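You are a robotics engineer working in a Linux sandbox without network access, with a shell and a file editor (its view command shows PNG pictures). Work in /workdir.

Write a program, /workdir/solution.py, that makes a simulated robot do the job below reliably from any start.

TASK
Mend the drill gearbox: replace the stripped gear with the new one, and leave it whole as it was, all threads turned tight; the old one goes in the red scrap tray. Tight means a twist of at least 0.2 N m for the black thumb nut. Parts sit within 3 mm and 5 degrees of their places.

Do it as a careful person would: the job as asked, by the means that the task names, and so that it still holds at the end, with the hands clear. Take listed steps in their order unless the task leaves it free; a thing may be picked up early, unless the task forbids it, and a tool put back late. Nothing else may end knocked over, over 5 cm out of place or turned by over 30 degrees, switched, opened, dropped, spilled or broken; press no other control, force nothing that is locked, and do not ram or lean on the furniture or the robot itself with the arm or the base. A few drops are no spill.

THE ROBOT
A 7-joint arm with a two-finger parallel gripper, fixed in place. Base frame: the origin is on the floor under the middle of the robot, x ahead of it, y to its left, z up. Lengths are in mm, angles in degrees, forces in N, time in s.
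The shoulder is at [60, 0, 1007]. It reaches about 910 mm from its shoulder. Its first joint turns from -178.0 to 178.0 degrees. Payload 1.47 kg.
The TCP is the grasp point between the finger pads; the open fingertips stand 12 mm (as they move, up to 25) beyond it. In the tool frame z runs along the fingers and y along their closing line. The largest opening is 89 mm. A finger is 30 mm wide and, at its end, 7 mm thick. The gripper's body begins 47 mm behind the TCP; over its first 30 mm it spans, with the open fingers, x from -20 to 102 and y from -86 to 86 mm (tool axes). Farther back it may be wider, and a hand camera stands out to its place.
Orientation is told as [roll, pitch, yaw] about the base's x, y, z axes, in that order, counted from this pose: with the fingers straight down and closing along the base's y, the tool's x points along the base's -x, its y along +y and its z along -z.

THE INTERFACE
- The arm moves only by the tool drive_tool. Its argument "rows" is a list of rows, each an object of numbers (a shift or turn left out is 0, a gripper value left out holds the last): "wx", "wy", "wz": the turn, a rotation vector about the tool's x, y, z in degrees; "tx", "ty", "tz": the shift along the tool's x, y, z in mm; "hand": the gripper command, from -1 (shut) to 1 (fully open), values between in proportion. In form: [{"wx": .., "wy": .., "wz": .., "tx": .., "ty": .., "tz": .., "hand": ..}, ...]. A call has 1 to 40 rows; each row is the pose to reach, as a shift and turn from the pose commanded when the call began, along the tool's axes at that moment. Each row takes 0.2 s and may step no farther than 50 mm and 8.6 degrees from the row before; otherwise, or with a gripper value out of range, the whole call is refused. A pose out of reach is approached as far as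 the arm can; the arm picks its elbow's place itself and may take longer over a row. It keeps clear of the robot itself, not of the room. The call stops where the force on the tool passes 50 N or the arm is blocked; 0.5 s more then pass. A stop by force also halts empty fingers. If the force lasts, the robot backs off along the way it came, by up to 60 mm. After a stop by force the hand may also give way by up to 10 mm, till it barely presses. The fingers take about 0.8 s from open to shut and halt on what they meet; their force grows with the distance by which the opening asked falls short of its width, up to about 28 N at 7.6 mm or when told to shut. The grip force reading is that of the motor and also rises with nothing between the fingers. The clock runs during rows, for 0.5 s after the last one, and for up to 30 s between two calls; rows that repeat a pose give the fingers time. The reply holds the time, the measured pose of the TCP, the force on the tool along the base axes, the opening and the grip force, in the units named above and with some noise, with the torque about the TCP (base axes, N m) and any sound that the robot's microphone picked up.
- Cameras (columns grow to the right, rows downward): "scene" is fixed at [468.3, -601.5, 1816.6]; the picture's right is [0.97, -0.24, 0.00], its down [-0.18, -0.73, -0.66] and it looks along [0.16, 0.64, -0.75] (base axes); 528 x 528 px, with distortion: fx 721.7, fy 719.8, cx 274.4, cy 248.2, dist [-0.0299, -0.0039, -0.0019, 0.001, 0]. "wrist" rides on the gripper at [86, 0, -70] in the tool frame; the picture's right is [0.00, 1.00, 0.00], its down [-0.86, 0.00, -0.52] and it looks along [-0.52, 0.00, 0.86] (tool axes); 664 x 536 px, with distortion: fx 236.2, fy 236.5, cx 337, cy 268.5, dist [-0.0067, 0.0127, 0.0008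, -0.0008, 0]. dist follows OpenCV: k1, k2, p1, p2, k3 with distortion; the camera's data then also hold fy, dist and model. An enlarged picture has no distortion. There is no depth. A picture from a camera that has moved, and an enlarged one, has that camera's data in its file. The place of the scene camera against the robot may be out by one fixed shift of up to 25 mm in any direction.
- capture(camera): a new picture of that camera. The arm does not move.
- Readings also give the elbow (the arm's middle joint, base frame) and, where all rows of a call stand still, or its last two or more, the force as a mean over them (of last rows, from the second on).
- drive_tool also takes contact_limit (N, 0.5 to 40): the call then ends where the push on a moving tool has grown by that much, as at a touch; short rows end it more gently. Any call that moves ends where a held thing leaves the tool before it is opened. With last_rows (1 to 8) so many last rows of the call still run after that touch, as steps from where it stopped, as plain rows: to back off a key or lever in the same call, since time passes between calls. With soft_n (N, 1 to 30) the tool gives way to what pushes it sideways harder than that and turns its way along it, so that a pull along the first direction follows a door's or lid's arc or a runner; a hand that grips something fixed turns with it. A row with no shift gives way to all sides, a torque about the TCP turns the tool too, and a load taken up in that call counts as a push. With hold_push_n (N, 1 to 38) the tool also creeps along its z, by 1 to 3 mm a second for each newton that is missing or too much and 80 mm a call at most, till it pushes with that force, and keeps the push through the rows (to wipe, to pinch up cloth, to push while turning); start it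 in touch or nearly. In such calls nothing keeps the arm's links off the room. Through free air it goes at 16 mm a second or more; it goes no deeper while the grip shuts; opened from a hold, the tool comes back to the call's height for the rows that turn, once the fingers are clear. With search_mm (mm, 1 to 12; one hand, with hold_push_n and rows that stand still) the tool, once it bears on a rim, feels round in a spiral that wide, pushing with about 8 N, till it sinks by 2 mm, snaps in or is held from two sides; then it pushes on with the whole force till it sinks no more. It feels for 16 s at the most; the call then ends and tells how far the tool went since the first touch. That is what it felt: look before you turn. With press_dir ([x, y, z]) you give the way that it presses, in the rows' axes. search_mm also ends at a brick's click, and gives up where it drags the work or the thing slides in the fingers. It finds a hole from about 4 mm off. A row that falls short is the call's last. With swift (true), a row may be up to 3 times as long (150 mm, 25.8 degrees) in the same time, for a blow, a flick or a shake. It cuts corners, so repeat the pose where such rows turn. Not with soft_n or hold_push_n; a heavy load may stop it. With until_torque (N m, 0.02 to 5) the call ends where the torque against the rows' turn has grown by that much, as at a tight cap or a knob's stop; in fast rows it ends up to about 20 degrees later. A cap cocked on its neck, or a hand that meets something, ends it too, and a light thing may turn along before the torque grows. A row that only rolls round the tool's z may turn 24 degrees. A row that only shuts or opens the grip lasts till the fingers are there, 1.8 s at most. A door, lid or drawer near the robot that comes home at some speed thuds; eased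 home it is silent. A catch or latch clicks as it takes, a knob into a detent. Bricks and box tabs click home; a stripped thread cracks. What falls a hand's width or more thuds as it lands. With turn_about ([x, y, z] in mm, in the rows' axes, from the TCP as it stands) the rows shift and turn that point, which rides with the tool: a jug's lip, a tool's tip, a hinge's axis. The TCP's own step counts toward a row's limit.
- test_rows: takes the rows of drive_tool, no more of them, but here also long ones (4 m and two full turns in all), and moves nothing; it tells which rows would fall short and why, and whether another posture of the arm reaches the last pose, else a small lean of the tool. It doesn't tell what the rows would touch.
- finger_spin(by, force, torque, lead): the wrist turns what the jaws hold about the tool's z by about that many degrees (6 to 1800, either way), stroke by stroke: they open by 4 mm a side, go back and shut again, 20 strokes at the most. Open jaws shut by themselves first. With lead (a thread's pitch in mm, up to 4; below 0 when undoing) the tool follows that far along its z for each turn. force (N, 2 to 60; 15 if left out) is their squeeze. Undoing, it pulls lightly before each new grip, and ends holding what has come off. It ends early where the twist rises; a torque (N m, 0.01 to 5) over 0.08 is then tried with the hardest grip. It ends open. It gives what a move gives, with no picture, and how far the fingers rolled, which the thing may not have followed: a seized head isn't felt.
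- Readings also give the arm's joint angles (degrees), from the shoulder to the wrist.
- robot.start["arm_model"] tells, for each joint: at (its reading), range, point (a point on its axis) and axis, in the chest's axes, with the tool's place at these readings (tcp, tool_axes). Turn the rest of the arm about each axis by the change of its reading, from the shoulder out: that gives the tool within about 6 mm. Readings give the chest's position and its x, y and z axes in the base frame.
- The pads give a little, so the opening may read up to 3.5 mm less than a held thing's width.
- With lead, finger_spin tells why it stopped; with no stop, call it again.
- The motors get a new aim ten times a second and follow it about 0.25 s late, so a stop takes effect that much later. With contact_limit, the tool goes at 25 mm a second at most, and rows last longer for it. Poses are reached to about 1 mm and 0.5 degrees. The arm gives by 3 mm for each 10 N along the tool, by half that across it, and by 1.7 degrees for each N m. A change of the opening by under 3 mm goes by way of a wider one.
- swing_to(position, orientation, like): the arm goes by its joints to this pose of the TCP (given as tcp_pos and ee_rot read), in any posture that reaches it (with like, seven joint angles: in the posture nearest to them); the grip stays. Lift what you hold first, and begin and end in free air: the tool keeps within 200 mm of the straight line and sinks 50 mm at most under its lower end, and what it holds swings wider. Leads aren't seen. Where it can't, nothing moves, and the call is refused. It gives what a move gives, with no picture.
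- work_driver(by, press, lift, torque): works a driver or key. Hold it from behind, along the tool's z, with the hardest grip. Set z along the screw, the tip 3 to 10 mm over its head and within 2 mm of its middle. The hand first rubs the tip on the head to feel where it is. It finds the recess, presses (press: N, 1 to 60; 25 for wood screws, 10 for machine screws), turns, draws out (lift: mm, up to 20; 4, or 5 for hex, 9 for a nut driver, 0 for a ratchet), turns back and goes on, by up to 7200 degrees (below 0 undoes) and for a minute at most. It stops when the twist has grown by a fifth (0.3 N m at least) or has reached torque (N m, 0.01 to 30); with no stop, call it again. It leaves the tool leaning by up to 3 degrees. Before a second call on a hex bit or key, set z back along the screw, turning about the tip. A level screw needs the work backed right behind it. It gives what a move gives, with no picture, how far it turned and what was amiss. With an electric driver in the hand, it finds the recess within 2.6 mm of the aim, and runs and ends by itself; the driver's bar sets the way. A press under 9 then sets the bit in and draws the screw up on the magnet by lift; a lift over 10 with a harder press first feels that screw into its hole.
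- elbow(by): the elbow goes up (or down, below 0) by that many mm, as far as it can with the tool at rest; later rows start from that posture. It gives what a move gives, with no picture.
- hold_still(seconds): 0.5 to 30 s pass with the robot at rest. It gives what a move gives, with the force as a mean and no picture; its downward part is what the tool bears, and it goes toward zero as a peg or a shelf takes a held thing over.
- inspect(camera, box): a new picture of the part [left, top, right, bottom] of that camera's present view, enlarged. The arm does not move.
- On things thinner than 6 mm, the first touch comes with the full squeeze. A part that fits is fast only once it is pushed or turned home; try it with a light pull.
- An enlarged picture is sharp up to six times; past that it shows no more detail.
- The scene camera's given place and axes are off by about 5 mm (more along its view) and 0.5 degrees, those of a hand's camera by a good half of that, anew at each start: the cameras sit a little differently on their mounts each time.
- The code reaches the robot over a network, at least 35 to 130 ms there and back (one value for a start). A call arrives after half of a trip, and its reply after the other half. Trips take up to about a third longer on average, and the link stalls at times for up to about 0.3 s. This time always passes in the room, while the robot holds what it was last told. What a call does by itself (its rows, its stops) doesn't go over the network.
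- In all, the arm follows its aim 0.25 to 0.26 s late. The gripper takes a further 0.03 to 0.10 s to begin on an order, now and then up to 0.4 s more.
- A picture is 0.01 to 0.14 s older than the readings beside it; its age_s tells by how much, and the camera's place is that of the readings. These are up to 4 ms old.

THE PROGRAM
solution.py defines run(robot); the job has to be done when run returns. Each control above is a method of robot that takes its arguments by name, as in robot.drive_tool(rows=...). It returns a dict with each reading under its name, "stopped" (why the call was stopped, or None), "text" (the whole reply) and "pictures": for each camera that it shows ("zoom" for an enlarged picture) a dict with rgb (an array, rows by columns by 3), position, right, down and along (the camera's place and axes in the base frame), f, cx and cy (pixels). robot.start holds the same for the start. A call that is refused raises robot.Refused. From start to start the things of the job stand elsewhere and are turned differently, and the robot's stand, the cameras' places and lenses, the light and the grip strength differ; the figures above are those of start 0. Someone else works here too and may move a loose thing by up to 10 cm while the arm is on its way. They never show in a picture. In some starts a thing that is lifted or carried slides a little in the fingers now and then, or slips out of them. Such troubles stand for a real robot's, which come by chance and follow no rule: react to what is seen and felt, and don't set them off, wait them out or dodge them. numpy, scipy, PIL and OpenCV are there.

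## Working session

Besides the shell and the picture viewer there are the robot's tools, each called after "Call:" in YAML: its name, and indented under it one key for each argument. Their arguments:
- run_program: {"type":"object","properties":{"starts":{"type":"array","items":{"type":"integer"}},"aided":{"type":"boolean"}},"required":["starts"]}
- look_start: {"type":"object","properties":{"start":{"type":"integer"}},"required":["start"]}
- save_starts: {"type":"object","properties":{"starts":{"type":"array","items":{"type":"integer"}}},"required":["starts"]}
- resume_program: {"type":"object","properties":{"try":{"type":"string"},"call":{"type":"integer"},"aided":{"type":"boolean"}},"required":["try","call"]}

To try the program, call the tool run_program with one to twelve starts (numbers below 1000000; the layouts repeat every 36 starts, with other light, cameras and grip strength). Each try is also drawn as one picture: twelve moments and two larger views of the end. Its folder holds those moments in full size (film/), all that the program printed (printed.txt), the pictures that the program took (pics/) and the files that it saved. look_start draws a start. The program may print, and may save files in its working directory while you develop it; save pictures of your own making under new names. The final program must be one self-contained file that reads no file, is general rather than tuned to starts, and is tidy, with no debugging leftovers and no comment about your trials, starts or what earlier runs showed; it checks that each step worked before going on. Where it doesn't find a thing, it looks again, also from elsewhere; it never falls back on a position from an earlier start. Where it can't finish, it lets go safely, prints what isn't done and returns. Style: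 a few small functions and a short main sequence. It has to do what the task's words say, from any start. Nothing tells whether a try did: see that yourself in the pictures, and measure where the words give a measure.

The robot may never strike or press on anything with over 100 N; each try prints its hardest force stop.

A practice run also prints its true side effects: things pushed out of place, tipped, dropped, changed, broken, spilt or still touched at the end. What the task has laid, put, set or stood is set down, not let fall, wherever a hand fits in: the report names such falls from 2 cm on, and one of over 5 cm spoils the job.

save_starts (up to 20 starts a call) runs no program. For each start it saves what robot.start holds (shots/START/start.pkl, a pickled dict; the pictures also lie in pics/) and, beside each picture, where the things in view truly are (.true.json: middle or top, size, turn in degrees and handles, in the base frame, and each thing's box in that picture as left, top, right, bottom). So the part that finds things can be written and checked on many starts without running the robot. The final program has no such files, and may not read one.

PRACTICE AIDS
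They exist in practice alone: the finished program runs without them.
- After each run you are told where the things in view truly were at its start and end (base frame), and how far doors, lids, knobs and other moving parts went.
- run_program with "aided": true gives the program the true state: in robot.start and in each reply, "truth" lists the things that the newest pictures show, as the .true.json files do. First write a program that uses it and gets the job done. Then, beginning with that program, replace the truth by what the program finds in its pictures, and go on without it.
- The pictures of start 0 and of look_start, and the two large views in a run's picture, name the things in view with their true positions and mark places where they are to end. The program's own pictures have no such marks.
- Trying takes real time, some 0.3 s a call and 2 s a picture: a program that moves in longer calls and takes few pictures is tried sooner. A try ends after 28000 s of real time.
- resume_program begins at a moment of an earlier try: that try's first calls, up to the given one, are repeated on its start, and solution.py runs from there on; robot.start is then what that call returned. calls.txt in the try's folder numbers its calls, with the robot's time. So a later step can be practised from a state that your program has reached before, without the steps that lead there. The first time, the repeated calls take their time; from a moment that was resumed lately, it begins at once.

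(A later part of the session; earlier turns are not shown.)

```bash
cd /workdir && sed -n '/> scrap/,$p' runs/023_start0/log.txt | cut -c1-230 | head -230
```

```text
> scrap (., stripped gear) 
  > find_tray (., (., ., .)) 
  < find_tray [614.23  -3.28]
  = best_pose (., [[614.23  -3.28 781.3 ]], <(457, 3)>, <(19,)>, 0, <(301, 301)>) -> (50.40, [614.23  -3.28 781.3 ], 14.66)
  > lower (., stripped gear, [614.23  -3.28 772.41], 14.66, 0) 
    #153 drive 2  t 287.5 p [715.8, 197.1, 947.1] r [0.0, -0.1, -89.8] F [-0.4, 0.0, -2.9] Tz 0.0 w 17.7 q [15, -69] 
    #154 drive 11  t 290.4 p [614.7, -4.4, 945.5] r [-0.2, 0.0, -165.3] F [0.3, 0.7, -1.8] Tz -0.01 w 17.7 q [2, -15] 
    #155 drive 3  t 291.8 p [615.0, -4.7, 841.9] r [-0.2, 0.0, -165.3] F [-0.2, -0.8, -1.9] Tz 0.01 w 17.7 q [2, -15] 
    #156 drive 15 {'contact_limit': 4} t 295.3 p [615.0, -4.5, 781.5] r [-0.2, 0.0, -165.2] F [-0.6, 0.0, -2.3] Tz -0.03 w 17.7 q [2, -15] stopped in row 15: the force on the tool changed by as much as was asked; t
    #157 drive 1  t 297.1 p [615.2, -3.4, 779.9] r [-0.2, 0.0, -165.2] F [-0.2, 0.3, 0.3] Tz -0.01 w 29.7 q [2, -14] 
  < lower True
> fetch (., new gear) 
  > pick (., new gear, [604.22 317.69 768.41]) 
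    > approach (., new gear, [604.22 317.69 768.41]) 
      = best_pose (., [[604.22 317.69 777.91]], <(457, 3)>, <(19,)>, 0, <(301, 301)>) -> (39.00, [604.22 317.69 777.91], 0.27)
    < approach (39.00, [604.22 317.69 777.91], 0.27, 0)
    #158 drive 7  t 299.1 p [613.8, -5.6, 944.9] r [-0.2, 0.0, -165.2] F [0.6, -1.0, -0.4] Tz 0.01 w 29.7 q [2, -15] 
    #159 drive 9  t 301.5 p [605.0, 315.1, 946.0] r [0.1, 0.3, -179.8] F [0.5, -0.2, -0.5] Tz -0.02 w 29.7 q [8, 33] 
    #160 drive 1  t 302.3 p [605.0, 315.6, 945.7] r [0.0, 0.3, -179.6] F [0.5, -0.3, -0.5] Tz 0.01 w 29.7 q [9, 32] 
    > see (., new gear, [604.22 317.69 768.41], 12) 
      #161 inspect [('new gear', [606.0, 314.0, 754.0], -102.0, 0), ('gearbox cove', [745.0, -63.0, 768.0], -140.0, 0), ('black thumb ', [590.0, 233.0, 747.0], -170.0, 0), ('black thumb ', [717.0, 0.0, 747.0], 17.0, 0)]
      = rings (., [604.22 317.69 768.41], (4.25, 9), 12) -> ([606.6  314.13 768.41], 0.81)
    < see [606.6  314.13 768.41]
    #162 drive 3  t 304.4 p [605.3, 313.1, 827.3] r [0.1, 0.0, -179.6] F [-0.3, 0.7, 0.5] Tz -0.03 w 29.7 q [8, 33] 
    > see (., new gear, [606.6  314.13 768.41], 4) 
      #163 inspect [('new gear', [606.0, 314.0, 754.0], -102.0, 0), ('gearbox cove', [745.0, -63.0, 768.0], -140.0, 0), ('black thumb ', [590.0, 233.0, 747.0], -170.0, 0), ('black thumb ', [717.0, 0.0, 747.0], 17.0, 0)]
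      = rings (., [606.6  314.13 768.41], (4.25, 9), 4) -> ([606.81 314.21 768.41], 0.78)
    < see [606.81 314.21 768.41]
    > grip (., new gear, [606.81 314.21 777.91], 0.27, 0) 
      > align (., [606.81 314.21 795.91], 0.27, 0) 
        #164 drive 1  t 305.5 p [603.6, 314.3, 795.7] r [0.2, -0.2, -179.6] F [0.2, 0.0, -0.3] Tz -0.01 w 29.7 q [7, 33] 
        #165 drive 1  t 307.0 p [607.1, 313.8, 795.2] r [0.1, 0.0, -179.6] F [0.2, -0.8, -0.2] Tz 0.0 w 29.7 q [7, 33] 
        #166 drive 1  t 307.8 p [607.4, 314.9, 795.3] r [0.1, 0.0, -179.6] F [0.1, -0.4, 0.5] Tz -0.02 w 29.7 q [7, 33] 
        #167 drive 1  t 308.6 p [607.3, 314.8, 795.3] r [-0.4, 0.1, 179.9] F [0.1, 0.2, 0.0] Tz 0.01 w 29.7 q [8, 33] 
        #168 drive 1  t 309.4 p [607.3, 313.8, 795.3] r [0.1, 0.0, -179.6] F [0.0, 0.7, -0.8] Tz 0.0 w 29.7 q [7, 33] 
        #169 drive 1  t 310.2 p [607.0, 313.9, 796.5] r [0.1, 0.0, -179.6] F [-0.4, 0.8, -0.6] Tz -0.01 w 29.7 q [7, 33] 
      #170 drive 4 {'contact_limit': 6} t 311.6 p [606.9, 313.8, 778.2] r [0.2, -0.1, -179.6] F [-0.1, 0.0, 0.1] Tz -0.03 w 29.7 q [7, 33] 
      #171 drive 1  t 312.8 p [607.3, 313.9, 778.3] r [0.1, 0.0, -179.5] F [-0.2, 0.4, 0.5] Tz 0.03 w 17.5 q [7, 33] 
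    < grip True
  < pick True
> insert (., new gear, 90.18) 
  #172 drive 7  t 314.9 p [606.1, 311.7, 944.5] r [0.1, -0.1, -179.5] F [-0.2, -0.5, -1.4] Tz -0.03 w 17.5 q [8, 32] 
  #173 drive 12  t 317.9 p [715.5, 194.4, 946.7] r [0.0, 0.1, -90.0] F [0.6, 0.3, -1.5] Tz -0.01 w 17.5 q [19, -68] 
  #174 drive 1  t 318.7 p [714.8, 195.1, 911.5] r [0.3, 0.1, -90.2] F [0.9, 0.2, 0.3] Tz -0.01 w 17.5 q [19, -67] 
  > see (., new gear, [714.85 194.63 901.61], 4) 
    #175 inspect [('new gear', [714.0, 194.0, 885.0], -13.0, 0), ('gearbox cove', [745.0, -63.0, 768.0], -140.0, 0), ('black thumb ', [590.0, 233.0, 747.0], -170.0, 0), ('black thumb ', [717.0, 0.0, 747.0], 17.0, 0), ('stripped ge
    = rings (., [714.85 194.63 901.61], (4.25, 9), 4) -> ([715.23 196.1  901.61], 0.84)
  < see [715.23 196.1  901.61]
  > align (., [715.25 195.41 903.3 ], 90.18) {'step': 10}
    #176 drive 1  t 319.6 p [715.4, 194.5, 903.3] r [0.0, 0.1, -90.2] F [0.2, 0.2, -1.6] Tz -0.05 w 17.5 q [19, -67] 
    #177 drive 1  t 320.4 p [714.4, 195.8, 903.8] r [0.0, 0.1, -89.7] F [-0.7, 0.3, -1.8] Tz 0.01 w 17.5 q [19, -68] 
    #178 drive 1  t 321.2 p [715.8, 195.8, 902.7] r [0.0, 0.1, -89.7] F [-0.4, 0.4, -1.4] Tz -0.01 w 17.5 q [19, -68] 
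    #179 drive 1  t 322.0 p [715.8, 194.3, 903.5] r [0.0, 0.1, -89.7] F [0.1, 0.4, -2.4] Tz 0.0 w 17.5 q [19, -68] 
    #180 drive 1  t 322.8 p [714.7, 195.9, 903.6] r [0.0, 0.1, -89.6] F [-0.8, -0.5, -1.9] Tz 0.02 w 17.5 q [19, -68] 
    #181 drive 1  t 323.5 p [715.6, 195.3, 902.7] r [-0.1, -0.3, -90.0] F [-0.3, 0.0, -2.4] Tz 0.04 w 17.5 q [19, -67] 
  #182 drive 13 {'contact_limit': 8} t 324.9 p [715.8, 195.3, 899.9] r [-0.1, -0.3, -90.0] F [-0.9, -1.0, -0.5] Tz -0.02 w 16.7 q [19, -67] stopped in row 4: the force on the tool changed by as much as was asked; th
  #183 drive 12 {'contact_limit': 8} t 326.2 p [715.3, 195.4, 899.9] r [0.2, -0.1, -90.0] F [0.1, -0.1, -0.3] Tz 0.0 w 16.7 q [19, -67] stopped in row 4: the force on the tool changed by as much as was asked; th
  > align (., [715.25 195.41 903.3 ], 90.18) {'step': 10}
    #184 drive 1  t 327.0 p [715.7, 196.3, 902.4] r [0.2, -0.1, -90.0] F [-0.3, 0.6, -1.9] Tz -0.01 w 16.7 q [19, -67] 
    #185 drive 1  t 327.8 p [715.1, 195.2, 904.4] r [0.2, -0.1, -90.0] F [-0.2, -0.4, -1.6] Tz -0.01 w 16.7 q [19, -67] 
    #186 drive 1  t 328.9 p [716.3, 194.6, 903.0] r [-0.1, -0.1, -89.7] F [0.9, 1.2, -2.4] Tz -0.02 w 16.7 q [19, -68] 
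    #187 drive 1  t 329.7 p [715.0, 194.5, 903.3] r [-0.1, 0.0, -89.7] F [-0.5, -0.7, -1.2] Tz 0.02 w 16.7 q [19, -68] 
    #188 drive 1  t 330.5 p [715.1, 195.7, 903.7] r [-0.1, -0.1, -89.7] F [-0.6, -0.5, -1.9] Tz 0.0 w 16.7 q [19, -68] 
  #189 drive 13 {'contact_limit': 8} t 333.6 p [714.6, 197.2, 856.2] r [0.0, 0.2, -89.6] F [0.8, 3.7, 0.0] Tz 0.05 w 16.7 q [19, -67] 
> release (., new gear) 
  #190 drive 1  t 335.1 p [714.7, 197.1, 856.3] r [0.0, 0.2, -89.6] F [0.3, -0.2, -0.3] Tz 0.01 w 30.4 q [19, -67] 
> fetch (., double gear) 
  > pick (., double gear, [589.88 107.65 778.41]) 
    > approach (., double gear, [589.88 107.65 778.41]) 
      = best_pose (., [[589.88 107.65 787.91]], <(457, 3)>, <(19,)>, 0, <(301, 301)>) -> (27.00, [589.88 107.65 787.91], 86.48)
    < approach (27.00, [589.88 107.65 787.91], 86.48, 0)
    #191 drive 4  t 336.6 p [713.6, 194.3, 946.2] r [0.1, -0.2, -90.1] F [0.0, -0.1, 0.8] Tz 0.02 w 30.4 q [19, -68] 
    #192 drive 4  t 338.8 p [592.1, 107.7, 946.4] r [0.2, 0.0, -93.5] F [0.0, -0.4, -0.3] Tz -0.01 w 30.4 q [21, -71] 
    #193 drive 1  t 340.1 p [592.2, 107.7, 946.7] r [0.2, 0.0, -93.5] F [-0.2, 0.4, -0.2] Tz 0.02 w 28.4 q [21, -71] 
    > see (., double gear, [589.88 107.65 778.41], 12) 
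      #194 inspect [('new gear', [715.0, 196.0, 832.0], -22.0, 0), ('double gear', [590.0, 109.0, 759.0], -93.0, 0), ('gearbox cove', [745.0, -63.0, 768.0], -140.0, 0), ('black thumb ', [590.0, 233.0, 747.0], -170.0, 0), ('black t
      = rings (., [589.88 107.65 778.41], (3.25, 8), 12) -> ([590.45 108.29 778.41], 0.73)
    < see [590.45 108.29 778.41]
    #195 drive 3  t 342.1 p [591.8, 105.8, 838.4] r [-0.1, -0.1, -93.6] F [-0.6, 0.3, 0.4] Tz 0.0 w 28.4 q [19, -68] 
    > see (., double gear, [590.45 108.29 778.41], 4) 
      #196 inspect [('new gear', [715.0, 196.0, 832.0], -22.0, 0), ('double gear', [590.0, 109.0, 759.0], -93.0, 0), ('gearbox cove', [745.0, -63.0, 768.0], -140.0, 0), ('black thumb ', [590.0, 233.0, 747.0], -170.0, 0), ('black t
      = rings (., [590.45 108.29 778.41], (3.25, 8), 4) -> ([590.64 108.34 778.41], 0.81)
    < see [590.64 108.34 778.41]
    > grip (., double gear, [590.64 108.34 787.91], 86.48, 0) 
      > align (., [590.64 108.34 805.91], 86.48, 0) 
        #197 drive 1  t 343.2 p [591.5, 107.5, 804.5] r [-0.2, -0.1, -93.6] F [0.1, 1.0, 0.6] Tz 0.0 w 28.4 q [18, -67] 
        #198 drive 1  t 344.0 p [590.5, 107.4, 806.7] r [-0.1, -0.1, -93.6] F [-1.0, 0.7, 0.3] Tz -0.02 w 28.4 q [18, -67] 
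        #199 drive 1  t 344.8 p [590.8, 108.4, 806.5] r [-0.1, -0.1, -93.6] F [-0.1, 0.7, 0.1] Tz 0.02 w 28.4 q [18, -67] 
      #200 drive 4 {'contact_limit': 6} t 346.1 p [589.8, 109.8, 789.9] r [-0.1, -0.2, -93.6] F [-0.1, 0.1, -0.3] Tz -0.01 w 28.4 q [18, -66] 
      #201 drive 1  t 347.3 p [590.2, 109.5, 789.0] r [0.4, -0.2, -93.6] F [0.4, 0.7, 0.1] Tz 0.02 w 16.2 q [18, -66] 
    < grip True
  < pick True
> insert (., double gear, 90.18) 
  #202 drive 7  t 349.3 p [587.8, 108.8, 947.2] r [0.2, 0.2, -93.6] F [-0.2, -0.1, -1.1] Tz 0.0 w 16.2 q [21, -71] 
  #203 drive 4  t 350.8 p [716.1, 163.8, 945.7] r [0.0, 0.0, -90.0] F [-0.2, 0.8, -1.7] Tz -0.01 w 16.2 q [19, -70] 
  #204 drive 1  t 351.8 p [715.3, 164.9, 921.4] r [0.1, 0.0, -90.0] F [0.2, 0.0, -1.9] Tz 0.01 w 16.2 q [19, -70] 
  > see (., double gear, [715.32 163.81 910.8 ], 4) 
    #205 inspect [('new gear', [715.0, 196.0, 832.0], -22.0, 0), ('double gear', [715.0, 164.0, 891.0], -90.0, 1), ('gearbox cove', [745.0, -63.0, 768.0], -140.0, 0), ('black thumb ', [590.0, 233.0, 747.0], -170.0, 0), ('black thu
    = rings (., [715.32 163.81 910.8 ], (3.25, 8), 4) -> ([716.24 164.02 910.8 ], 0.87)
  < see [716.24 164.02 910.8 ]
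  > align (., [714.94 162.82 915.01], 90.18) {'step': 10}
    #206 drive 1  t 352.7 p [715.0, 164.1, 916.5] r [0.1, 0.0, -90.0] F [-0.1, 0.3, -0.8] Tz -0.01 w 16.2 q [19, -70] 
    #207 drive 1  t 353.5 p [714.3, 163.5, 915.7] r [0.1, 0.0, -89.5] F [0.1, 0.2, -0.5] Tz -0.01 w 16.2 q [19, -70] 
    #208 drive 1  t 354.2 p [714.4, 163.6, 915.7] r [0.1, 0.0, -90.0] F [-0.5, 0.1, -0.4] Tz 0.02 w 16.2 q [19, -70] 
    #209 drive 1  t 355.0 p [715.6, 163.1, 914.9] r [0.1, 0.0, -90.0] F [-0.4, 0.4, -0.6] Tz 0.01 w 16.2 q [19, -70] 
    #210 drive 1  t 355.8 p [714.6, 162.9, 914.0] r [0.1, 0.0, -89.5] F [-0.1, 0.6, -0.9] Tz 0.02 w 16.2 q [19, -70] 
    #211 drive 1  t 356.6 p [714.5, 162.9, 914.7] r [0.1, 0.0, -90.0] F [0.2, -0.6, -1.0] Tz -0.01 w 16.2 q [19, -70] 
  #212 drive 13 {'contact_limit': 8} t 359.8 p [714.5, 163.3, 867.2] r [0.1, 0.1, -89.9] F [0.8, 1.7, 2.5] Tz -0.02 w 16.2 q [18, -69] 
> release (., double gear) 
  #213 drive 1  t 361.6 p [714.5, 163.2, 867.0] r [0.0, 0.0, -90.0] F [0.4, -0.1, 1.3] Tz -0.01 w 28.6 q [18, -69] 
> fetch (., bush) 
  > pick (., bush, [598.71 161.67 753.41]) 
    > approach (., bush, [598.71 161.67 753.41]) 
      = best_pose (., [[598.71 161.67 766.91]], <(457, 3)>, <(19,)>, 0, <(301, 301)>) -> (24.00, [598.71 161.67 766.91], 151.71)
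    < approach (24.00, [598.71 161.67 766.91], 151.71, 0)
    #214 drive 4  t 363.1 p [713.6, 162.2, 947.0] r [0.0, 0.0, -90.0] F [-0.4, -0.2, 0.2] Tz 0.0 w 28.6 q [19, -70] 
    #215 drive 9  t 365.5 p [596.5, 160.1, 944.8] r [-0.2, -0.1, -28.5] F [0.0, 0.1, -0.4] Tz -0.01 w 28.6 q [33, -126] 
    #216 drive 1  t 366.8 p [596.8, 161.4, 945.2] r [-0.2, -0.1, -28.6] F [-0.2, 0.8, 0.2] Tz -0.02 w 29.9 q [33, -126] 
    > see (., bush, [598.71 161.67 753.41], 12) 
      #217 inspect [('new gear', [715.0, 196.0, 832.0], -22.0, 0), ('nylon bush', [599.0, 161.0, 746.0], -29.0, 0), ('gearbox cove', [745.0, -63.0, 768.0], -140.0, 0), ('black thumb ', [590.0, 233.0, 747.0], -170.0, 0), ('black th
      = rings (., [598.71 161.67 753.41], (4.30, 9.60), 12) -> ([599.45 160.48 753.41], 0.99)
    < see [599.45 160.48 753.41]
    #218 drive 4  t 368.4 p [600.0, 161.3, 814.4] r [-0.2, -0.1, -28.5] F [-0.2, 0.2, 1.3] Tz 0.04 w 29.9 q [29, -122] 
    > see (., bush, [599.45 160.48 753.41], 4) 
      #219 inspect [('new gear', [715.0, 196.0, 832.0], -22.0, 0), ('nylon bush', [599.0, 161.0, 746.0], -29.0, 0), ('gearbox cove', [745.0, -63.0, 768.0], -140.0, 0), ('black thumb ', [590.0, 233.0, 747.0], -170.0, 0), ('black th
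      = rings (., [599.45 160.48 753.41], (4.30, 9.60), 4) -> ([599.18 160.36 753.41], 0.98)
    < see [599.18 160.36 753.41]
    > grip (., bush, [599.18 160.36 766.91], 151.71, 0) 
      > align (., [599.18 160.36 784.91], 151.71, 0) 
        #220 drive 1  t 369.4 p [599.2, 161.3, 782.0] r [-0.2, 0.3, -28.6] F [-0.6, -0.5, -0.8] Tz 0.01 w 29.9 q [27, -120] 
        #221 drive 1  t 370.2 p [597.8, 160.7, 785.3] r [0.0, -0.3, -28.0] F [0.0, -1.2, 0.3] Tz -0.01 w 29.9 q [28, -121] 
        #222 drive 1  t 371.2 p [599.4, 159.4, 785.9] r [-0.1, 0.2, -28.6] F [0.3, 0.0, 1.3] Tz 0.0 w 29.9 q [28, -121] 
        #223 drive 1  t 372.0 p [599.6, 160.6, 785.7] r [-0.1, 0.2, -28.0] F [0.6, -0.1, 0.0] Tz -0.02 w 29.9 q [28, -121] 
        #224 drive 1  t 372.8 p [599.1, 159.3, 785.4] r [0.0, -0.3, -28.6] F [0.0, 0.4, -0.1] Tz 0.0 w 29.9 q [27, -120] 
        #225 drive 1  t 373.6 p [598.3, 160.5, 785.9] r [0.2, 0.2, -28.0] F [0.4, 1.5, 0.1] Tz 0.01 w 29.9 q [28, -121] 
      #226 drive 4 {'contact_limit': 6} t 375.0 p [598.3, 159.8, 768.7] r [0.2, 0.1, -28.1] F [-0.8, -0.7, 0.5] Tz -0.01 w 29.9 q [27, -121] 
      #227 drive 1  t 376.2 p [598.2, 160.0, 768.6] r [0.2, 0.1, -28.1] F [0.1, -0.1, -0.5] Tz -0.04 w 19.0 q [27, -120] 
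    < grip True
  < pick True
> insert (., bush, 90.18) 
  #228 drive 8  t 378.4 p [598.8, 160.5, 946.8] r [0.2, 0.1, -28.1] F [-0.1, -0.6, -0.4] Tz -0.01 w 19.0 q [34, -127] 
  #229 drive 9  t 380.7 p [716.1, 195.1, 947.9] r [-0.1, 0.0, -89.7] F [-0.6, 0.0, -0.9] Tz -0.03 w 19.0 q [18, -69] 
  #230 drive 2  t 381.7 p [713.6, 196.0, 902.5] r [-0.1, 0.1, -89.6] F [-0.1, -0.1, 0.1] Tz 0.01 w 19.0 q [18, -68] 
  > see (., bush, [713.58 195.31 887.3 ], 4) 
    #231 inspect [('new gear', [715.0, 196.0, 832.0], -22.0, 0), ('double gear', [715.0, 162.0, 837.0], -90.0, 0), ('nylon bush', [714.0, 196.0, 880.0], -90.0, 0), ('gearbox cove', [745.0, -63.0, 768.0], -140.0, 0), ('black thumb 
    = rings (., [713.58 195.31 887.3 ], (4.30, 9.60), 4) -> ([714.34 196.47 887.3 ], 0.79)
  < see [714.34 196.47 887.3 ]
  > align (., [714.85 195.95 893.6 ], 90.18) {'step': 10}
    #232 drive 1  t 382.6 p [713.6, 195.2, 896.1] r [-0.1, 0.1, -89.6] F [-1.0, -0.2, 0.9] Tz -0.02 w 19.0 q [18, -68] 
    #233 drive 1  t 383.4 p [713.7, 196.3, 893.7] r [-0.1, 0.1, -89.6] F [-0.3, -0.3, -0.3] Tz -0.01 w 19.0 q [18, -68] 
    #234 drive 1  t 384.2 p [715.3, 196.0, 893.2] r [-0.1, 0.1, -90.0] F [-1.5, -0.2, 0.1] Tz 0.0 w 19.0 q [18, -67] 
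    #235 drive 1  t 385.0 p [715.4, 195.8, 893.3] r [-0.1, 0.1, -90.1] F [-0.3, 0.0, -0.1] Tz -0.02 w 19.0 q [18, -67] 
    #236 drive 1  t 385.8 p [714.2, 194.9, 893.9] r [0.4, -0.1, -89.6] F [0.6, -0.1, -0.4] Tz 0.01 w 19.0 q [18, -68] 
    #237 drive 1  t 386.6 p [715.2, 196.3, 894.2] r [-0.1, 0.1, -89.6] F [-0.2, -0.7, 0.0] Tz 0.0 w 19.0 q [18, -68] 
  #238 drive 6 {'contact_limit': 8} t 388.4 p [715.2, 196.0, 874.5] r [0.0, 0.1, -89.6] F [-1.6, 0.3, 3.4] Tz -0.02 w 19.0 q [18, -67] 
> release (., bush) 
  #239 drive 1  t 389.4 p [715.1, 195.7, 872.6] r [0.0, 0.1, -89.6] F [-0.6, -0.8, -0.1] Tz 0.0 w 30.1 q [18, -67] 
> fetch (., cover) 
  > pick (., cover, [743.42 -62.87 796.41]) 
    > approach (., cover, [743.42 -62.87 796.41]) 
      = best_pose (., [[743.42 -62.87 776.41]], <(549, 3)>, [45.], 0, <(301, 301)>) -> (12.00, [743.42 -62.87 776.41], 39.74)
    < approach (12.00, [743.42 -62.87 776.41], 39.74, 0)
    #240 drive 3  t 390.6 p [715.2, 195.3, 943.8] r [-0.1, 0.1, -89.5] F [-0.3, 0.4, -0.5] Tz -0.03 w 30.1 q [18, -69] 
    #241 drive 7  t 392.6 p [744.4, -63.1, 944.7] r [-0.1, 0.1, -140.1] F [-0.2, 0.5, -0.7] Tz -0.03 w 30.1 q [8, -43] 
    #242 drive 1  t 394.0 p [744.3, -64.2, 944.5] r [0.0, 0.0, -140.1] F [-0.1, -0.4, 0.5] Tz 0.04 w 88.9 q [8, -43] 
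    > see (., cover, [743.42 -62.87 796.41], 12) 
      #243 inspect [('new gear', [715.0, 196.0, 832.0], -22.0, 0), ('gearbox cove', [745.0, -63.0, 768.0], -140.0, 0), ('black thumb ', [590.0, 233.0, 747.0], -170.0, 0), ('black thumb ', [717.0, 0.0, 747.0], 17.0, 0)]
      = rings (., [743.42 -62.87 796.41], (4, 7), 12) -> ([745.8  -63.07 796.41], 0.98)
    < see [745.8  -63.07 796.41]
    #244 drive 3  t 395.2 p [746.3, -62.9, 827.6] r [0.1, 0.1, -140.1] F [-0.3, 0.1, 2.3] Tz -0.02 w 88.9 q [8, -42] 
    > see (., cover, [745.8  -63.07 796.41], 4) 
      #245 inspect [('new gear', [715.0, 196.0, 832.0], -22.0, 0), ('gearbox cove', [745.0, -63.0, 768.0], -140.0, 0), ('black thumb ', [590.0, 233.0, 747.0], -170.0, 0), ('black thumb ', [717.0, 0.0, 747.0], 17.0, 0)]
      = rings (., [745.8  -63.07 796.41], (4, 7), 4) -> ([746.2  -62.26 796.41], 0.97)
    < see [746.2  -62.26 796.41]
    > grip (., cover, [746.2  -62.26 776.41], 39.74, 0) 
      > align (., [746.2  -62.26 811.41], 39.74, 0) 
        #246 drive 1  t 396.1 p [746.9, -63.0, 811.7] r [0.0, 0.1, -140.1] F [-0.1, 0.7, 0.1] Tz 0.01 w 88.9 q [7, -42] 
        #247 drive 1  t 396.9 p [746.0, -62.4, 810.1] r [0.0, 0.0, -140.1] F [-0.1, 0.9, -0.7] Tz 0.01 w 88.9 q [7, -42] 
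        #248 drive 1  t 397.7 p [746.6, -61.6, 811.5] r [-0.1, 0.0, -140.1] F [-0.9, 0.4, 0.1] Tz -0.03 w 88.9 q [7, -42] 
        #249 drive 1  t 398.5 p [745.6, -61.3, 811.8] r [0.0, 0.0, -140.7] F [0.5, 0.4, -0.1] Tz 0.0 w 88.9 q [7, -42] 
        #250 drive 1  t 399.3 p [746.6, -62.0, 811.9] r [0.0, 0.0, -140.1] F [-0.5, 0.1, 0.3] Tz 0.04 w 88.9 q [7, -42] 
        #251 drive 1  t 400.1 p [746.5, -61.9, 811.9] r [0.0, 0.0, -140.1] F [0.4, 0.4, 0.1] Tz 0.01 w 88.9 q [7, -42] 
      #252 drive 8 {'contact_limit': 6} t 402.3 p [746.6, -61.6, 775.9] r [0.0, 0.0, -140.1] F [0.5, 1.3, 0.5] Tz 0.01 w 88.9 q [7, -42] 
      #253 drive 1  t 404.0 p [746.6, -61.6, 776.4] r [0.0, 0.0, -140.1] F [-1.2, -0.4, 1.3] Tz -0.01 w 70.1 q [7, -42] 
    < grip True
  < pick True
> insert (., cover, 90.18) 
  #254 drive 7  t 406.0 p [746.3, -61.5, 943.8] r [-0.1, -0.1, -140.1] F [0.0, -0.2, -2.0] Tz -0.02 w 70.1 q [8, -43] 
  #255 drive 7  t 408.0 p [715.3, 180.6, 944.8] r [0.3, -0.2, -89.8] F [0.5, 0.1, -1.2] Tz 0.0 w 70.1 q [17, -70] 
  #256 drive 1  t 409.7 p [716.6, 179.4, 909.9] r [-0.1, 0.0, -89.9] F [0.1, -0.3, -2.3] Tz 0.01 w 70.1 q [17, -69] 
  > see (., cover, [716.64 178.67 929.91], 4) 
    #257 inspect [('new gear', [715.0, 196.0, 832.0], -22.0, 0), ('gearbox cove', [717.0, 178.0, 901.0], -90.0, 0), ('black thumb ', [590.0, 233.0, 747.0], -170.0, 0), ('black thumb ', [717.0, 0.0, 747.0], 17.0, 0)]
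    = rings (., [716.64 178.67 929.91], (4, 7), 4) -> ([717.34 178.36 929.91], 0.95)
  < see [717.34 178.36 929.91]
  > align (., [714.95 181.08 904.2 ], 90.18) {'step': 10}
    #258 drive 1  t 410.6 p [716.1, 180.1, 904.2] r [0.0, 0.0, -89.9] F [0.2, 1.0, -1.7] Tz 0.0 w 70.1 q [17, -69] 
    #259 drive 1  t 411.4 p [715.6, 182.0, 904.0] r [-0.1, 0.0, -89.8] F [0.4, 0.2, -2.3] Tz -0.03 w 70.1 q [17, -69] 
    #260 drive 1  t 412.2 p [715.7, 181.8, 903.9] r [-0.1, 0.0, -89.9] F [0.1, 0.0, -2.9] Tz 0.01 w 70.1 q [17, -69] 
    #261 drive 1  t 413.0 p [714.9, 181.3, 903.8] r [-0.1, 0.0, -89.9] F [0.3, 0.4, -1.6] Tz 0.0 w 70.1 q [17, -69] 
  #262 drive 11 {'contact_limit': 8} t 415.8 p [715.2, 181.5, 866.7] r [0.0, 0.0, -89.9] F [1.2, -0.7, 4.2] Tz 0.03 w 70.1 q [17, -69] 
> release (., cover) 
  #263 drive 1  t 417.2 p [715.1, 181.4, 866.6] r [-0.1, 0.0, -89.9] F [0.1, -0.2, 0.2] Tz -0.03 w 88.7 q [17, -69] 
> fetch (., thumb nut) 
  > pick (., thumb nut, [716.22   0.04 755.41]) 
    > approach (., thumb nut, [716.22   0.04 755.41]) 
      = best_pose (., [[716.22   0.04 766.91]], <(469, 3)>, <(19,)>, 0, <(301, 301)>) -> (24.00, [716.22   0.04 766.91], 0.00)
    < approach (24.00, [716.22   0.04 766.91], 0.00, 0)
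    #264 drive 4  t 418.8 p [711.8, 183.4, 943.2] r [-0.1, 0.0, -89.8] F [0.0, -0.9, 0.2] Tz -0.02 w 88.7 q [17, -69] 
    #265 drive 13  t 421.9 p [714.7, 1.1, 945.4] r [0.0, 0.0, -180.0] F [0.1, 0.6, -0.2] Tz -0.03 w 88.7 q [1, 0] 
    #266 drive 1  t 423.3 p [714.7, 0.9, 945.1] r [0.0, 0.0, -180.0] F [0.2, 0.1, -0.5] Tz 0.02 w 35.7 q [1, 0] 
    > see (., thumb nut, [716.22   0.04 755.41], 12) 
      #267 inspect [('new gear', [715.0, 196.0, 832.0], -22.0, 0), ('gearbox cove', [715.0, 180.0, 858.0], -90.0, 0), ('black thumb ', [590.0, 233.0, 747.0], -170.0, 0), ('black thumb ', [717.0, 0.0, 747.0], 17.0, 0)]
      = rings (., [716.22   0.04 755.41], (3.25, 12.50), 12) -> ([717.31  -0.28 755.41], 0.79)
    < see [717.31  -0.28 755.41]
    #268 drive 4  t 425.0 p [714.7, -0.9, 815.8] r [0.0, -0.1, -179.9] F [-0.1, 0.5, -1.1] Tz -0.02 w 35.7 q [0, 0] 
    > see (., thumb nut, [717.31  -0.28 755.41], 4) 
      #269 inspect [('new gear', [715.0, 196.0, 832.0], -22.0, 0), ('gearbox cove', [715.0, 180.0, 858.0], -90.0, 0), ('black thumb ', [590.0, 233.0, 747.0], -170.0, 0), ('black thumb ', [717.0, 0.0, 747.0], 17.0, 0)]
      = rings (., [717.31  -0.28 755.41], (3.25, 12.50), 4) -> ([717.72   0.   755.41], 0.85)
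    < see [717.72   0.   755.41]
    > grip (., thumb nut, [717.72   0.   766.91], 0.00, 0) 
      > align (., [717.72   0.   784.91], 0.00, 0) 
        #270 drive 1  t 426.6 p [716.2, -2.2, 785.6] r [0.0, 0.0, -179.9] F [-0.3, 0.1, 0.0] Tz 0.02 w 35.7 q [0, 0] 
        #271 drive 1  t 427.4 p [717.6, -0.2, 784.4] r [0.0, 0.0, -179.9] F [0.0, 0.2, 1.3] Tz -0.03 w 35.7 q [0, 0] 
      #272 drive 4 {'contact_limit': 6} t 428.9 p [717.4, 1.7, 766.8] r [0.0, 0.0, -179.9] F [0.5, -0.6, 0.7] Tz 0.01 w 35.7 q [0, 0] 
      #273 drive 1  t 430.1 p [717.9, 1.5, 767.0] r [0.0, 0.0, -179.9] F [0.8, -0.8, 0.6] Tz -0.01 w 25.2 q [0, 0] 
    < grip True
  < pick True
> insert (., thumb nut, 130.29, 6) 
  #274 drive 8  t 433.1 p [718.7, 3.5, 943.8] r [0.0, 0.0, -179.9] F [-0.7, -0.7, 0.6] Tz -0.03 w 25.2 q [0, 0] 
  #275 drive 18  t 437.3 p [715.5, 120.4, 944.4] r [0.2, -0.1, -49.6] F [0.3, 0.0, -0.3] Tz 0.03 w 25.2 q [23, -113] 
```

```bash
cd /workdir && sed -n '/> insert (., thumb nut/,$p' runs/023_start0/log.txt | cut -c1-200 | head -62; grep -n -v '^ *#' runs/023_start2/log.txt | grep -A3 -E "> (lower|pick \(., new)" | cut -c1-160 | head -60
```

```text
> insert (., thumb nut, 130.29, 6) 
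  #274 drive 8  t 433.1 p [718.7, 3.5, 943.8] r [0.0, 0.0, -179.9] F [-0.7, -0.7, 0.6] Tz -0.03 w 25.2 q [0, 0] 
  #275 drive 18  t 437.3 p [715.5, 120.4, 944.4] r [0.2, -0.1, -49.6] F [0.3, 0.0, -0.3] Tz 0.03 w 25.2 q [23, -113] 
  #276 drive 1  t 438.1 p [715.4, 117.3, 918.7] r [0.4, -0.2, -49.7] F [0.1, -0.1, 1.5] Tz 0.03 w 25.2 q [23, -112] 
  > see (., thumb nut, [715.61 117.18 907.11], 4) 
    #277 inspect [('new gear', [715.0, 196.0, 832.0], -22.0, 0), ('gearbox cove', [715.0, 180.0, 858.0], -90.0, 0), ('black thumb ', [590.0, 233.0, 747.0], -170.0, 0), ('black thumb ', [716.0, 116.0, 
    = rings (., [715.61 117.18 907.11], (3.25, 12.50), 4) -> ([715.95 116.99 907.11], 0.68)
  < see [715.95 116.99 907.11]
  > align (., [715.38 119.37 910.5 ], 130.29) {'step': 10}
    #278 drive 1  t 438.9 p [715.6, 119.7, 910.7] r [0.2, -0.1, -49.7] F [0.1, -0.2, -0.2] Tz 0.01 w 25.2 q [23, -112] 
    #279 drive 1  t 439.7 p [715.5, 119.8, 910.9] r [0.3, -0.1, -49.7] F [-0.4, 0.8, 0.1] Tz 0.02 w 25.2 q [23, -112] 
    #280 drive 1  t 440.5 p [715.5, 120.7, 909.7] r [-0.5, 0.0, -49.8] F [0.7, 0.8, 0.2] Tz -0.03 w 25.2 q [23, -112] 
    #281 drive 1  t 441.3 p [715.4, 120.1, 910.1] r [0.3, -0.1, -49.7] F [0.7, -0.7, -0.6] Tz -0.02 w 25.2 q [23, -112] 
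    #282 drive 1  t 442.1 p [715.5, 119.7, 910.3] r [0.0, 0.3, -49.7] F [0.1, -0.5, -0.6] Tz -0.02 w 25.2 q [23, -112] 
    #283 drive 1  t 443.0 p [715.8, 118.9, 911.3] r [-0.1, -0.2, -49.8] F [-0.6, 0.9, 0.6] Tz 0.03 w 25.2 q [23, -112] 
  #284 drive 4 {'contact_limit': 8} t 444.5 p [716.0, 119.2, 906.8] r [-0.1, -0.1, -49.8] F [-0.3, 0.1, -0.8] Tz 0.04 w 25.2 q [23, -112] stopped in row 4: the force on the tool changed by as much as 
  #285 drive 3 {'contact_limit': 8} t 445.9 p [715.2, 119.0, 906.6] r [0.2, -0.2, -49.7] F [0.0, -0.6, 1.2] Tz 0.0 w 25.2 q [23, -112] stopped in row 3: the force on the tool changed by as much as was
  > align (., [715.38 119.37 910.5 ], 130.29) {'step': 10}
    #286 drive 1  t 446.7 p [714.2, 118.9, 909.7] r [0.1, -0.2, -49.7] F [-0.4, -0.8, -0.7] Tz 0.0 w 25.2 q [23, -112] 
    #287 drive 1  t 447.5 p [715.3, 119.0, 910.8] r [-0.1, 0.2, -49.8] F [-0.4, -0.1, -0.2] Tz 0.01 w 25.2 q [23, -112] 
    #288 drive 1  t 448.3 p [715.0, 119.5, 910.6] r [-0.1, 0.2, -49.8] F [-0.8, -1.0, 1.3] Tz 0.01 w 25.2 q [23, -112] 
    #289 drive 1  t 449.1 p [715.8, 119.5, 910.2] r [0.2, -0.2, -49.8] F [-0.2, 0.4, -0.5] Tz -0.04 w 25.2 q [23, -112] 
    #290 drive 1  t 449.9 p [715.6, 119.6, 910.0] r [0.2, -0.2, -49.8] F [-0.5, 0.1, 0.1] Tz -0.01 w 25.2 q [23, -112] 
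  #291 drive 4 {'contact_limit': 8} t 451.4 p [716.0, 120.2, 906.8] r [0.2, -0.2, -49.8] F [-1.1, -0.4, 0.6] Tz 0.01 w 25.2 q [23, -112] stopped in row 4: the force on the tool changed by as much as w
  #292 drive 3 {'contact_limit': 8} t 452.7 p [716.9, 120.3, 906.8] r [0.2, -0.2, -49.8] F [-0.1, 0.3, 0.5] Tz 0.02 w 25.2 q [23, -112] stopped in row 3: the force on the tool changed by as much as wa
  > align (., [715.72 120.32 910.5 ], 130.29) {'step': 10}
    #293 drive 1  t 453.5 p [716.2, 121.6, 910.6] r [0.1, -0.2, -49.7] F [-0.3, 0.0, 0.0] Tz -0.02 w 25.2 q [23, -112] 
    #294 drive 1  t 454.3 p [716.1, 120.6, 910.4] r [-0.1, 0.2, -49.7] F [0.7, -0.3, 0.3] Tz 0.01 w 25.2 q [23, -112] 
    #295 drive 1  t 455.1 p [715.9, 119.4, 910.3] r [-0.1, 0.2, -49.7] F [-0.1, -0.7, -0.6] Tz -0.03 w 25.2 q [23, -112] 
    #296 drive 1  t 455.9 p [716.0, 120.7, 910.3] r [-0.3, -0.5, -49.8] F [-0.2, -0.4, -0.3] Tz -0.01 w 25.2 q [22, -112] 
    #297 drive 1  t 456.7 p [715.6, 119.9, 911.3] r [0.2, -0.2, -49.7] F [0.0, 0.0, 0.2] Tz 0.02 w 25.2 q [23, -112] 
    #298 drive 1  t 457.5 p [715.8, 119.8, 911.5] r [-0.1, 0.2, -49.7] F [0.4, 0.0, -0.1] Tz 0.0 w 25.2 q [23, -112] 
  #299 drive 4 {'contact_limit': 8} t 459.0 p [715.8, 119.7, 906.9] r [-0.2, 0.2, -49.8] F [-0.3, -0.4, 0.7] Tz 0.01 w 25.2 q [23, -112] stopped in row 4: the force on the tool changed by as much as w
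  #300 drive 3 {'contact_limit': 8} t 460.4 p [716.0, 119.7, 906.9] r [0.2, 0.1, -49.7] F [0.4, 0.7, 1.3] Tz 0.01 w 25.2 q [23, -112] stopped in row 3: the force on the tool changed by as much as was 
  > align (., [714.62 118.73 910.5 ], 130.29) {'step': 10}
    #301 drive 1  t 461.2 p [713.3, 117.9, 909.5] r [0.1, 0.1, -49.7] F [-0.7, -0.6, -0.3] Tz 0.02 w 25.2 q [23, -112] 
    #302 drive 1  t 462.0 p [714.7, 118.6, 910.8] r [0.1, 0.1, -49.7] F [-0.9, 0.1, 0.7] Tz -0.02 w 25.2 q [23, -112] 
  #303 drive 4 {'contact_limit': 8} t 463.5 p [715.9, 117.7, 906.7] r [0.1, 0.1, -49.7] F [-0.3, 0.6, -0.4] Tz -0.01 w 25.2 q [23, -112] stopped in row 4: the force on the tool changed by as much as w
  #304 drive 3 {'contact_limit': 8} t 464.9 p [714.8, 117.9, 906.8] r [0.3, -0.1, -49.8] F [-0.5, -0.9, 0.5] Tz -0.02 w 25.2 q [23, -112] stopped in row 3: the force on the tool changed by as much as 
  > align (., [716.37 119.55 910.5 ], 130.29) {'step': 10}
    #305 drive 1  t 465.7 p [717.0, 118.4, 909.5] r [0.0, 0.4, -49.8] F [0.5, -0.4, 0.1] Tz 0.04 w 25.2 q [23, -112] 
    #306 drive 1  t 466.6 p [716.4, 120.2, 910.5] r [-0.4, 0.0, -49.8] F [1.0, 0.6, 0.3] Tz 0.0 w 25.2 q [22, -112] 
    #307 drive 1  t 467.4 p [716.0, 119.8, 911.6] r [0.3, -0.1, -49.3] F [0.5, 0.0, 0.2] Tz 0.0 w 25.2 q [23, -113] 
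    #308 drive 1  t 468.2 p [716.4, 119.9, 910.6] r [-0.1, -0.4, -49.8] F [0.8, 1.1, -0.7] Tz 0.03 w 25.2 q [22, -112] 
    #309 drive 1  t 469.0 p [717.6, 120.2, 910.3] r [0.0, 0.3, -49.8] F [-0.3, -0.3, 0.3] Tz 0.0 w 25.2 q [23, -112] 
    #310 drive 1  t 469.8 p [717.4, 120.2, 910.4] r [0.0, 0.3, -49.8] F [0.1, -0.4, 0.4] Tz 0.0 w 25.2 q [23, -112] 
  #311 drive 4 {'contact_limit': 8} t 471.3 p [717.2, 119.8, 906.7] r [0.2, 0.2, -49.8] F [0.5, -0.7, 0.9] Tz 0.0 w 25.2 q [23, -112] stopped in row 4: the force on the tool changed by as much as was 
  #312 drive 3 {'contact_limit': 8} t 472.7 p [717.2, 119.9, 906.7] r [-0.1, -0.1, -49.8] F [-0.6, -0.2, 0.7] Tz -0.01 w 25.2 q [22, -112] stopped in row 3: the force on the tool changed by as much as
  > align (., [714.44 119.71 910.5 ], 130.29) {'step': 10}
    #313 drive 1  t 473.5 p [714.4, 119.3, 910.4] r [-0.1, -0.1, -49.8] F [-0.2, -0.3, 0.5] Tz -0.01 w 25.2 q [23, -112] 
    #314 drive 1  t 474.3 p [714.6, 120.5, 910.3] r [-0.1, -0.1, -49.8] F [0.0, 0.1, -0.1] Tz 0.0 w 25.2 q [23, -112] 
    #315 drive 1  t 475.1 p [714.1, 118.8, 909.6] r [0.3, 0.1, -49.7] F [-0.1, 0.5, 0.3] Tz 0.0 w 25.2 q [23, -112] 
    #316 drive 1  t 475.9 p [714.0, 119.0, 911.2] r [-0.1, -0.1, -49.7] F [0.6, 0.3, -0.3] Tz 0.05 w 25.2 q [23, -112] 
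    #317 drive 1  t 476.7 p [714.3, 119.3, 909.9] r [-0.1, -0.1, -49.7] F [0.0, 1.3, 0.9] Tz 0.0 w 25.2 q [23, -112] 
    #318 drive 1  t 477.5 p [715.2, 119.8, 911.1] r [0.2, 0.2, -49.7] F [0.4, 1.0, -0.1] Tz -0.02 w 25.2 q [23, -112] 
  #319 drive 4 {'contact_limit': 8} t 478.9 p [714.0, 120.1, 900.6] r [0.2, 0.1, -49.8] F [-2.7, -1.4, 4.7] Tz -0.04 w 25.2 q [23, -112] 
> tighten (., thumb nut) 
  #320 drive 1  t 479.7 p [714.1, 120.1, 900.6] r [0.1, 0.2, -49.8] F [-1.7, -2.5, 0.5] Tz -0.02 w 25.2 q [23, -112] 
  #321 drive 11 {'until_torque': 0.22} t 482.5 p [714.4, 118.3, 900.0] r [0.0, -0.1, 70.0] F [0.9, -2.8, 0.3] Tz 0.02 w 25.2 q [-19, 114] 
  #322 drive 11  t 485.5 p [714.2, 120.7, 900.9] r [0.1, 0.0, -49.5] F [-0.7, 0.2, 0.3] Tz 0.03 w 35.9 q [23, -112] 
  #323 drive 11 {'until_torque': 0.22} t 489.0 p [714.7, 118.6, 900.1] r [0.0, -0.1, 69.9] F [0.2, -3.3, 1.5] Tz 0.05 w 25.2 q [-19, 114] 
  #324 drive 11  t 492.4 p [713.4, 120.8, 898.6] r [0.1, 0.0, -49.2] F [-0.5, 1.2, 0.8] Tz 0.04 w 35.9 q [23, -112] 
66:  > lower (., thumb nut, [549.12 185.1  754.28], 155.73, 0) 
72:  < lower True
73:> unscrew (., thumb nut) 
78:  > grip (., thumb nut, [666.16 291.05 893.28], -94.35) 
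--
109:  > lower (., thumb nut, [630.2  383.07 754.28], 93.89, 0) 
115:  < lower True
116:> take_out (., cover) 
120:  > grip (., cover, [666.14 230.05 865.08], 89.98) 
--
134:  > lower (., cover, [558.19 374.1  795.28], 81.90, 0) 
140:  < lower True
143:> see (., bush, [666.14 246.55 858.28], 4) 
145:  = rings (., [666.14 246.55 858.28], (4.30, 9.60), 4) -> ([666.46 245.89 858.28], 0.94)
--
168:  > lower (., bush, [540.15 257.1  752.28], 58.17, 0) 
174:  < lower True
175:> take_out (., double gear) 
179:  > grip (., double gear, [666.12 212.08 864.78], 89.98) 
--
193:  > lower (., double gear, [729.04   5.03 777.28], -44.57, 0) 
199:  < lower True
200:> take_out (., stripped gear) 
204:  > grip (., stripped gear, [666.46 245.89 854.78], 89.98) 
--
220:  > lower (., stripped gear, [564.06  44.09 771.28], 20.00, 0) 
226:  < lower True
227:> fetch (., new gear) 
228:  > pick (., new gear, [675.07  62.05 767.28]) 
229:    > approach (., new gear, [675.07  62.05 767.28]) 
230:      = best_pose (., [[675.07  62.05 776.78]], <(457, 3)>, <(19,)>, 0, <(301, 301)>) -> (3.00, [675.07  62.05 776.78], 65.76)
231:    < approach (3.00, [675.07  62.05 776.78], 65.76, 0)
--
247:  > pick (., new gear, [672.07  62.05 767.28]) 
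248:    > approach (., new gear, [672.07  62.05 767.28]) 
249:      = best_pose (., [[672.07  62.05 776.78]], <(457, 3)>, <(19,)>, 0, <(301, 301)>) -> (3.00, [672.07  62.05 776.78], -84.21)
250:    < approach (3.00, [672.07  62.05 776.78], -84.21, 0)
--
259:  > pick (., new gear, [ 575.96 -195.91  767.28]) 
260:    > approach (., new gear, [ 575.96 -195.91  767.28]) 
261:      = best_pose (., [[ 575.96 -195.91  776.78]], <(457, 3)>, <(19,)>, 0, <(301, 301)>) -> (0.00, [ 575.96 -195.91  776.78], -20.79)
262:    < approach (0.00, [ 575.96 -195.91  776.78], -20.79, 0)
--
270:  > pick (., new gear, [600.06  41.08 767.28]) 
271:    > approach (., new gear, [600.06  41.08 767.28]) 
272:      = best_pose (., [[600.06  41.08 776.78]], <(457, 3)>, <(19,)>, 0, <(301, 301)>) -> (0.00, [600.06  41.08 776.78], 4.35)
273:    < approach (0.00, [600.06  41.08 776.78], 4.35, 0)
--
287:  > pick (., new gear, [675.07  62.05 767.28]) 
288:    > approach (., new gear, [675.07  62.05 767.28]) 
289:      = best_pose (., [[675.07  62.05 776.78]], <(457, 3)>, <(19,)>, 0, <(301, 301)>) -> (3.00, [675.07  62.05 776.78], 65.76)
290:    < approach (3.00, [675.07  62.05 776.78], 65.76, 0)
--
298:  > pick (., new gear, [ 575.96 -195.91  767.28]) 
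299:    > approach (., new gear, [ 575.96 -195.91  767.28]) 
300:      = best_pose (., [[ 575.96 -195.91  776.78]], <(457, 3)>, <(19,)>, 0, <(301, 301)>) -> (0.00, [ 575.96 -195.91  776.78], -20.79)
301:    < approach (0.00, [ 575.96 -195.91  776.78], -20.79, 0)
--
309:  > pick (., new gear, [525.04  -6.89 767.28]) 
310:    > approach (., new gear, [525.04  -6.89 767.28]) 
```

View /workdir/runs/023_start2/pics/209_wrist.png

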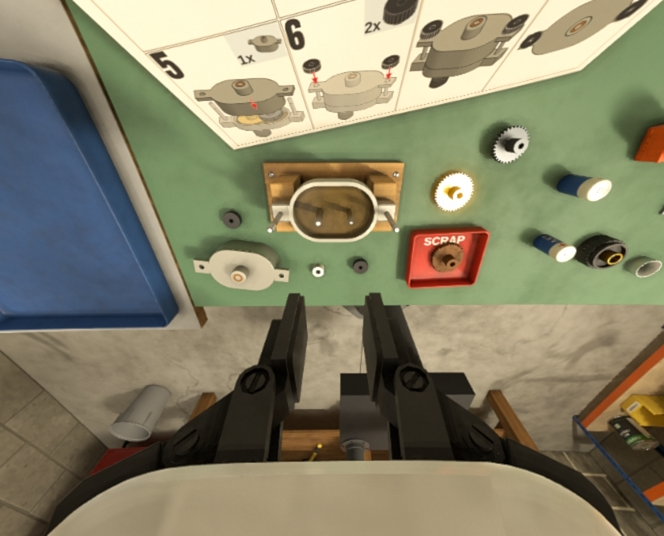

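```bash
cd /workdir && cat > solution.py <<'EOF'
import numpy as np
def show(r, tag):
    print(tag, r['clock'], r['tcp_pos'], r['ee_rot'], r['ft_force'], r['width'], r['stopped'])
def run(robot):
    show(robot.hold_still(seconds=0.5), 'start')
    for k, (dx, dy) in enumerate([(0, 0), (1.5, 1.5), (-2.5, 0), (0, -2.5), (3,0)]):
        r = robot.drive_tool(rows=[dict(tx=dx, ty=dy, tz=0)])
        show(r, 'above')
        p0 = np.array(r['tcp_pos'])
        r = robot.drive_tool(rows=[dict(tz=0)] * 3, hold_push_n=8, search_mm=4)
        show(r, 'search')
        if k == 0: print(r['text'])
        else: print([l for l in r['text'].split('\n') if 'touch' in l])
        show(robot.hold_still(seconds=0.5), 'still')
        r = robot.drive_tool(rows=[dict(tz=-5), dict(tz=float(r['tcp_pos'][2] - 911))])
        show(r, 'up')
EOF
sed -n 275,290p runs/023_start0/calls.txt | cut -c1-150
```

```text
275 437.3 s drive_tool
276 438.1 s drive_tool
277 438.1 s inspect
278 438.9 s drive_tool
279 439.7 s drive_tool
280 440.5 s drive_tool
281 441.3 s drive_tool
282 442.1 s drive_tool
283 443.0 s drive_tool
284 444.5 s drive_tool
285 445.9 s drive_tool
286 446.7 s drive_tool
287 447.5 s drive_tool
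288 448.3 s drive_tool
289 449.1 s drive_tool
290 449.9 s drive_tool
```

Call:
resume_program:
  try: "023_start0"
  call: 283

```text
start 0: the program ran to its end; ended at 487 s after 21 calls; force stops 0; side effects: gb nut1 is still touched; picture: runs/024_start0/film.png
truly, at the start (base frame, mm): new gear middle [606.0, 314.0, 754.0], turned -102.0 degrees; gearbox cover middle [715.0, 180.0, 858.0], turned -90.0 degrees; black thumb nut middle [715.0, 241.0, 875.0], turned -90.0 degrees; black thumb nut middle [715.0, 119.0, 875.0], turned -90.0 degrees; scrap top [615.0, 0.0, 744.0], turned -87.0 degrees; red scrap tray middle [615.0, 0.0, 752.0], turned -87.0 degrees
truly, at the end (base frame, mm): gearbox cover middle [715.0, 180.0, 858.0], turned -90.0 degrees; black thumb nut middle [590.0, 233.0, 747.0], turned -170.0 degrees; black thumb nut middle [715.0, 129.0, 894.0], turned 146.0 degrees; stripped gear middle [615.0, -4.0, 758.0], turned -166.0 degrees; scrap top [615.0, 0.0, 744.0], turned -87.0 degrees; red scrap tray middle [615.0, 0.0, 752.0], turned -87.0 degrees; gearbox leaflet middle [943.0, 119.0, 873.0], turned -73.0 degrees; dry cell middle [730.0, -155.0, 765.0], turned -90.0 degrees; dry cell middle [640.0, -160.0, 765.0], turned -65.0 degrees; lamp handle middle [780.0, -240.0, 794.0], turned -78.0 degrees; lamp head middle [625.0, -250.0, 758.0], turned 90.0 degrees
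22.4, 64.5, -17.2, 73.0, -111.3]
elbow: [304.3, 8.6, 1175.7]
joints allow a turn about the tool's z of: [310.0, -70.0]
the tool went since the first touch: [-1.9, 1.4, -6.5]
chest position: [0.1, -0.1, 1007.0]
chest axes: [[1.0, 0.0, 0.0], [0.0, 1.0, 0.0], [0.0, 0.0, 1.0]]
stopped in row 3: it sank and bears again, or is held from two sides; the commanded pose is now the measured one
still 451.5 [713.9, 120.8, 900.2] [-0.4, -0.4, -50.0] [0.4, 0.6, -0.8] 25.4 None
up 452.6 [713.8, 120.6, 912.4] [-0.4, -0.5, -50.0] [0.5, 1.0, 1.0] 25.4 None
above 453.4 [714.0, 122.6, 911.7] [-0.4, -0.4, -50.1] [-0.1, -0.6, 0.0] 25.4 None
search 458.4 [713.6, 120.7, 900.4] [-0.1, -0.7, -50.1] [0.4, 0.6, -0.2] 25.4 stopped in row 3: it sank and bears again, or is held from two sides; the commanded pose is now the measured one
['the tool went since the first touch: [-0.8, -2.6, -5.9]']
still 459.4 [713.6, 120.7, 900.4] [-0.1, -0.7, -50.1] [0.7, 1.0, 0.3] 25.4 None
up 460.4 [714.4, 121.4, 910.1] [0.0, -0.7, -50.2] [0.0, 0.0, -1.1] 25.4 None
above 461.2 [715.8, 118.9, 910.3] [0.1, -0.7, -50.2] [-0.4, -0.5, 0.7] 25.4 None
search 466.9 [713.8, 121.1, 899.8] [-0.4, -1.0, -50.3] [-0.4, 0.1, -0.1] 25.4 stopped in row 3: it sank and bears again, or is held from two sides; the commanded pose is now the measured one
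['the tool went since the first touch: [-2.2, 1.7, -6.6]']
still 468.0 [713.8, 121.1, 899.8] [-0.4, -1.0, -50.3] [0.6, 0.9, 0.0] 25.4 None
up 469.0 [714.4, 120.9, 910.7] [-0.5, -1.0, -50.3] [-0.2, 0.4, -1.3] 25.4 None
above 469.8 [712.8, 120.2, 911.1] [-0.4, -1.1, -50.3] [-0.5, 0.3, 0.0] 25.4 None
search 475.9 [713.8, 121.1, 899.4] [-0.6, -1.2, -49.7] [-0.2, 0.8, 1.1] 25.4 stopped in row 3: it sank and bears again, or is held from two sides; the commanded pose is now the measured one
['the tool went since the first touch: [0.1, 0.1, -0.3]']
still 477.0 [713.8, 121.1, 899.4] [-0.6, -1.2, -49.7] [0.1, 0.2, 0.5] 25.4 None
up 478.1 [714.9, 122.9, 909.1] [-0.5, -1.2, -49.6] [0.6, 0.2, -1.0] 25.4 None
above 478.9 [712.9, 125.5, 909.1] [-0.5, -1.2, -49.6] [-0.1, -1.3, 0.1] 25.4 None
search 484.9 [714.3, 130.6, 899.8] [-0.2, -1.5, -49.7] [0.2, -0.2, 0.7] 25.4 stopped in row 3: it sank and bears again, or is held from two sides; the commanded pose is now the measured one
['the tool went since the first touch: [1.0, 5.1, -5.6]']
still 486.0 [714.3, 130.6, 899.8] [-0.2, -1.5, -49.7] [0.7, -0.3, 0.2] 25.4 None
up 487.0 [713.8, 130.7, 911.3] [-0.2, -1.5, -49.7] [-0.2, 0.0, 0.1] 25.4 None
```

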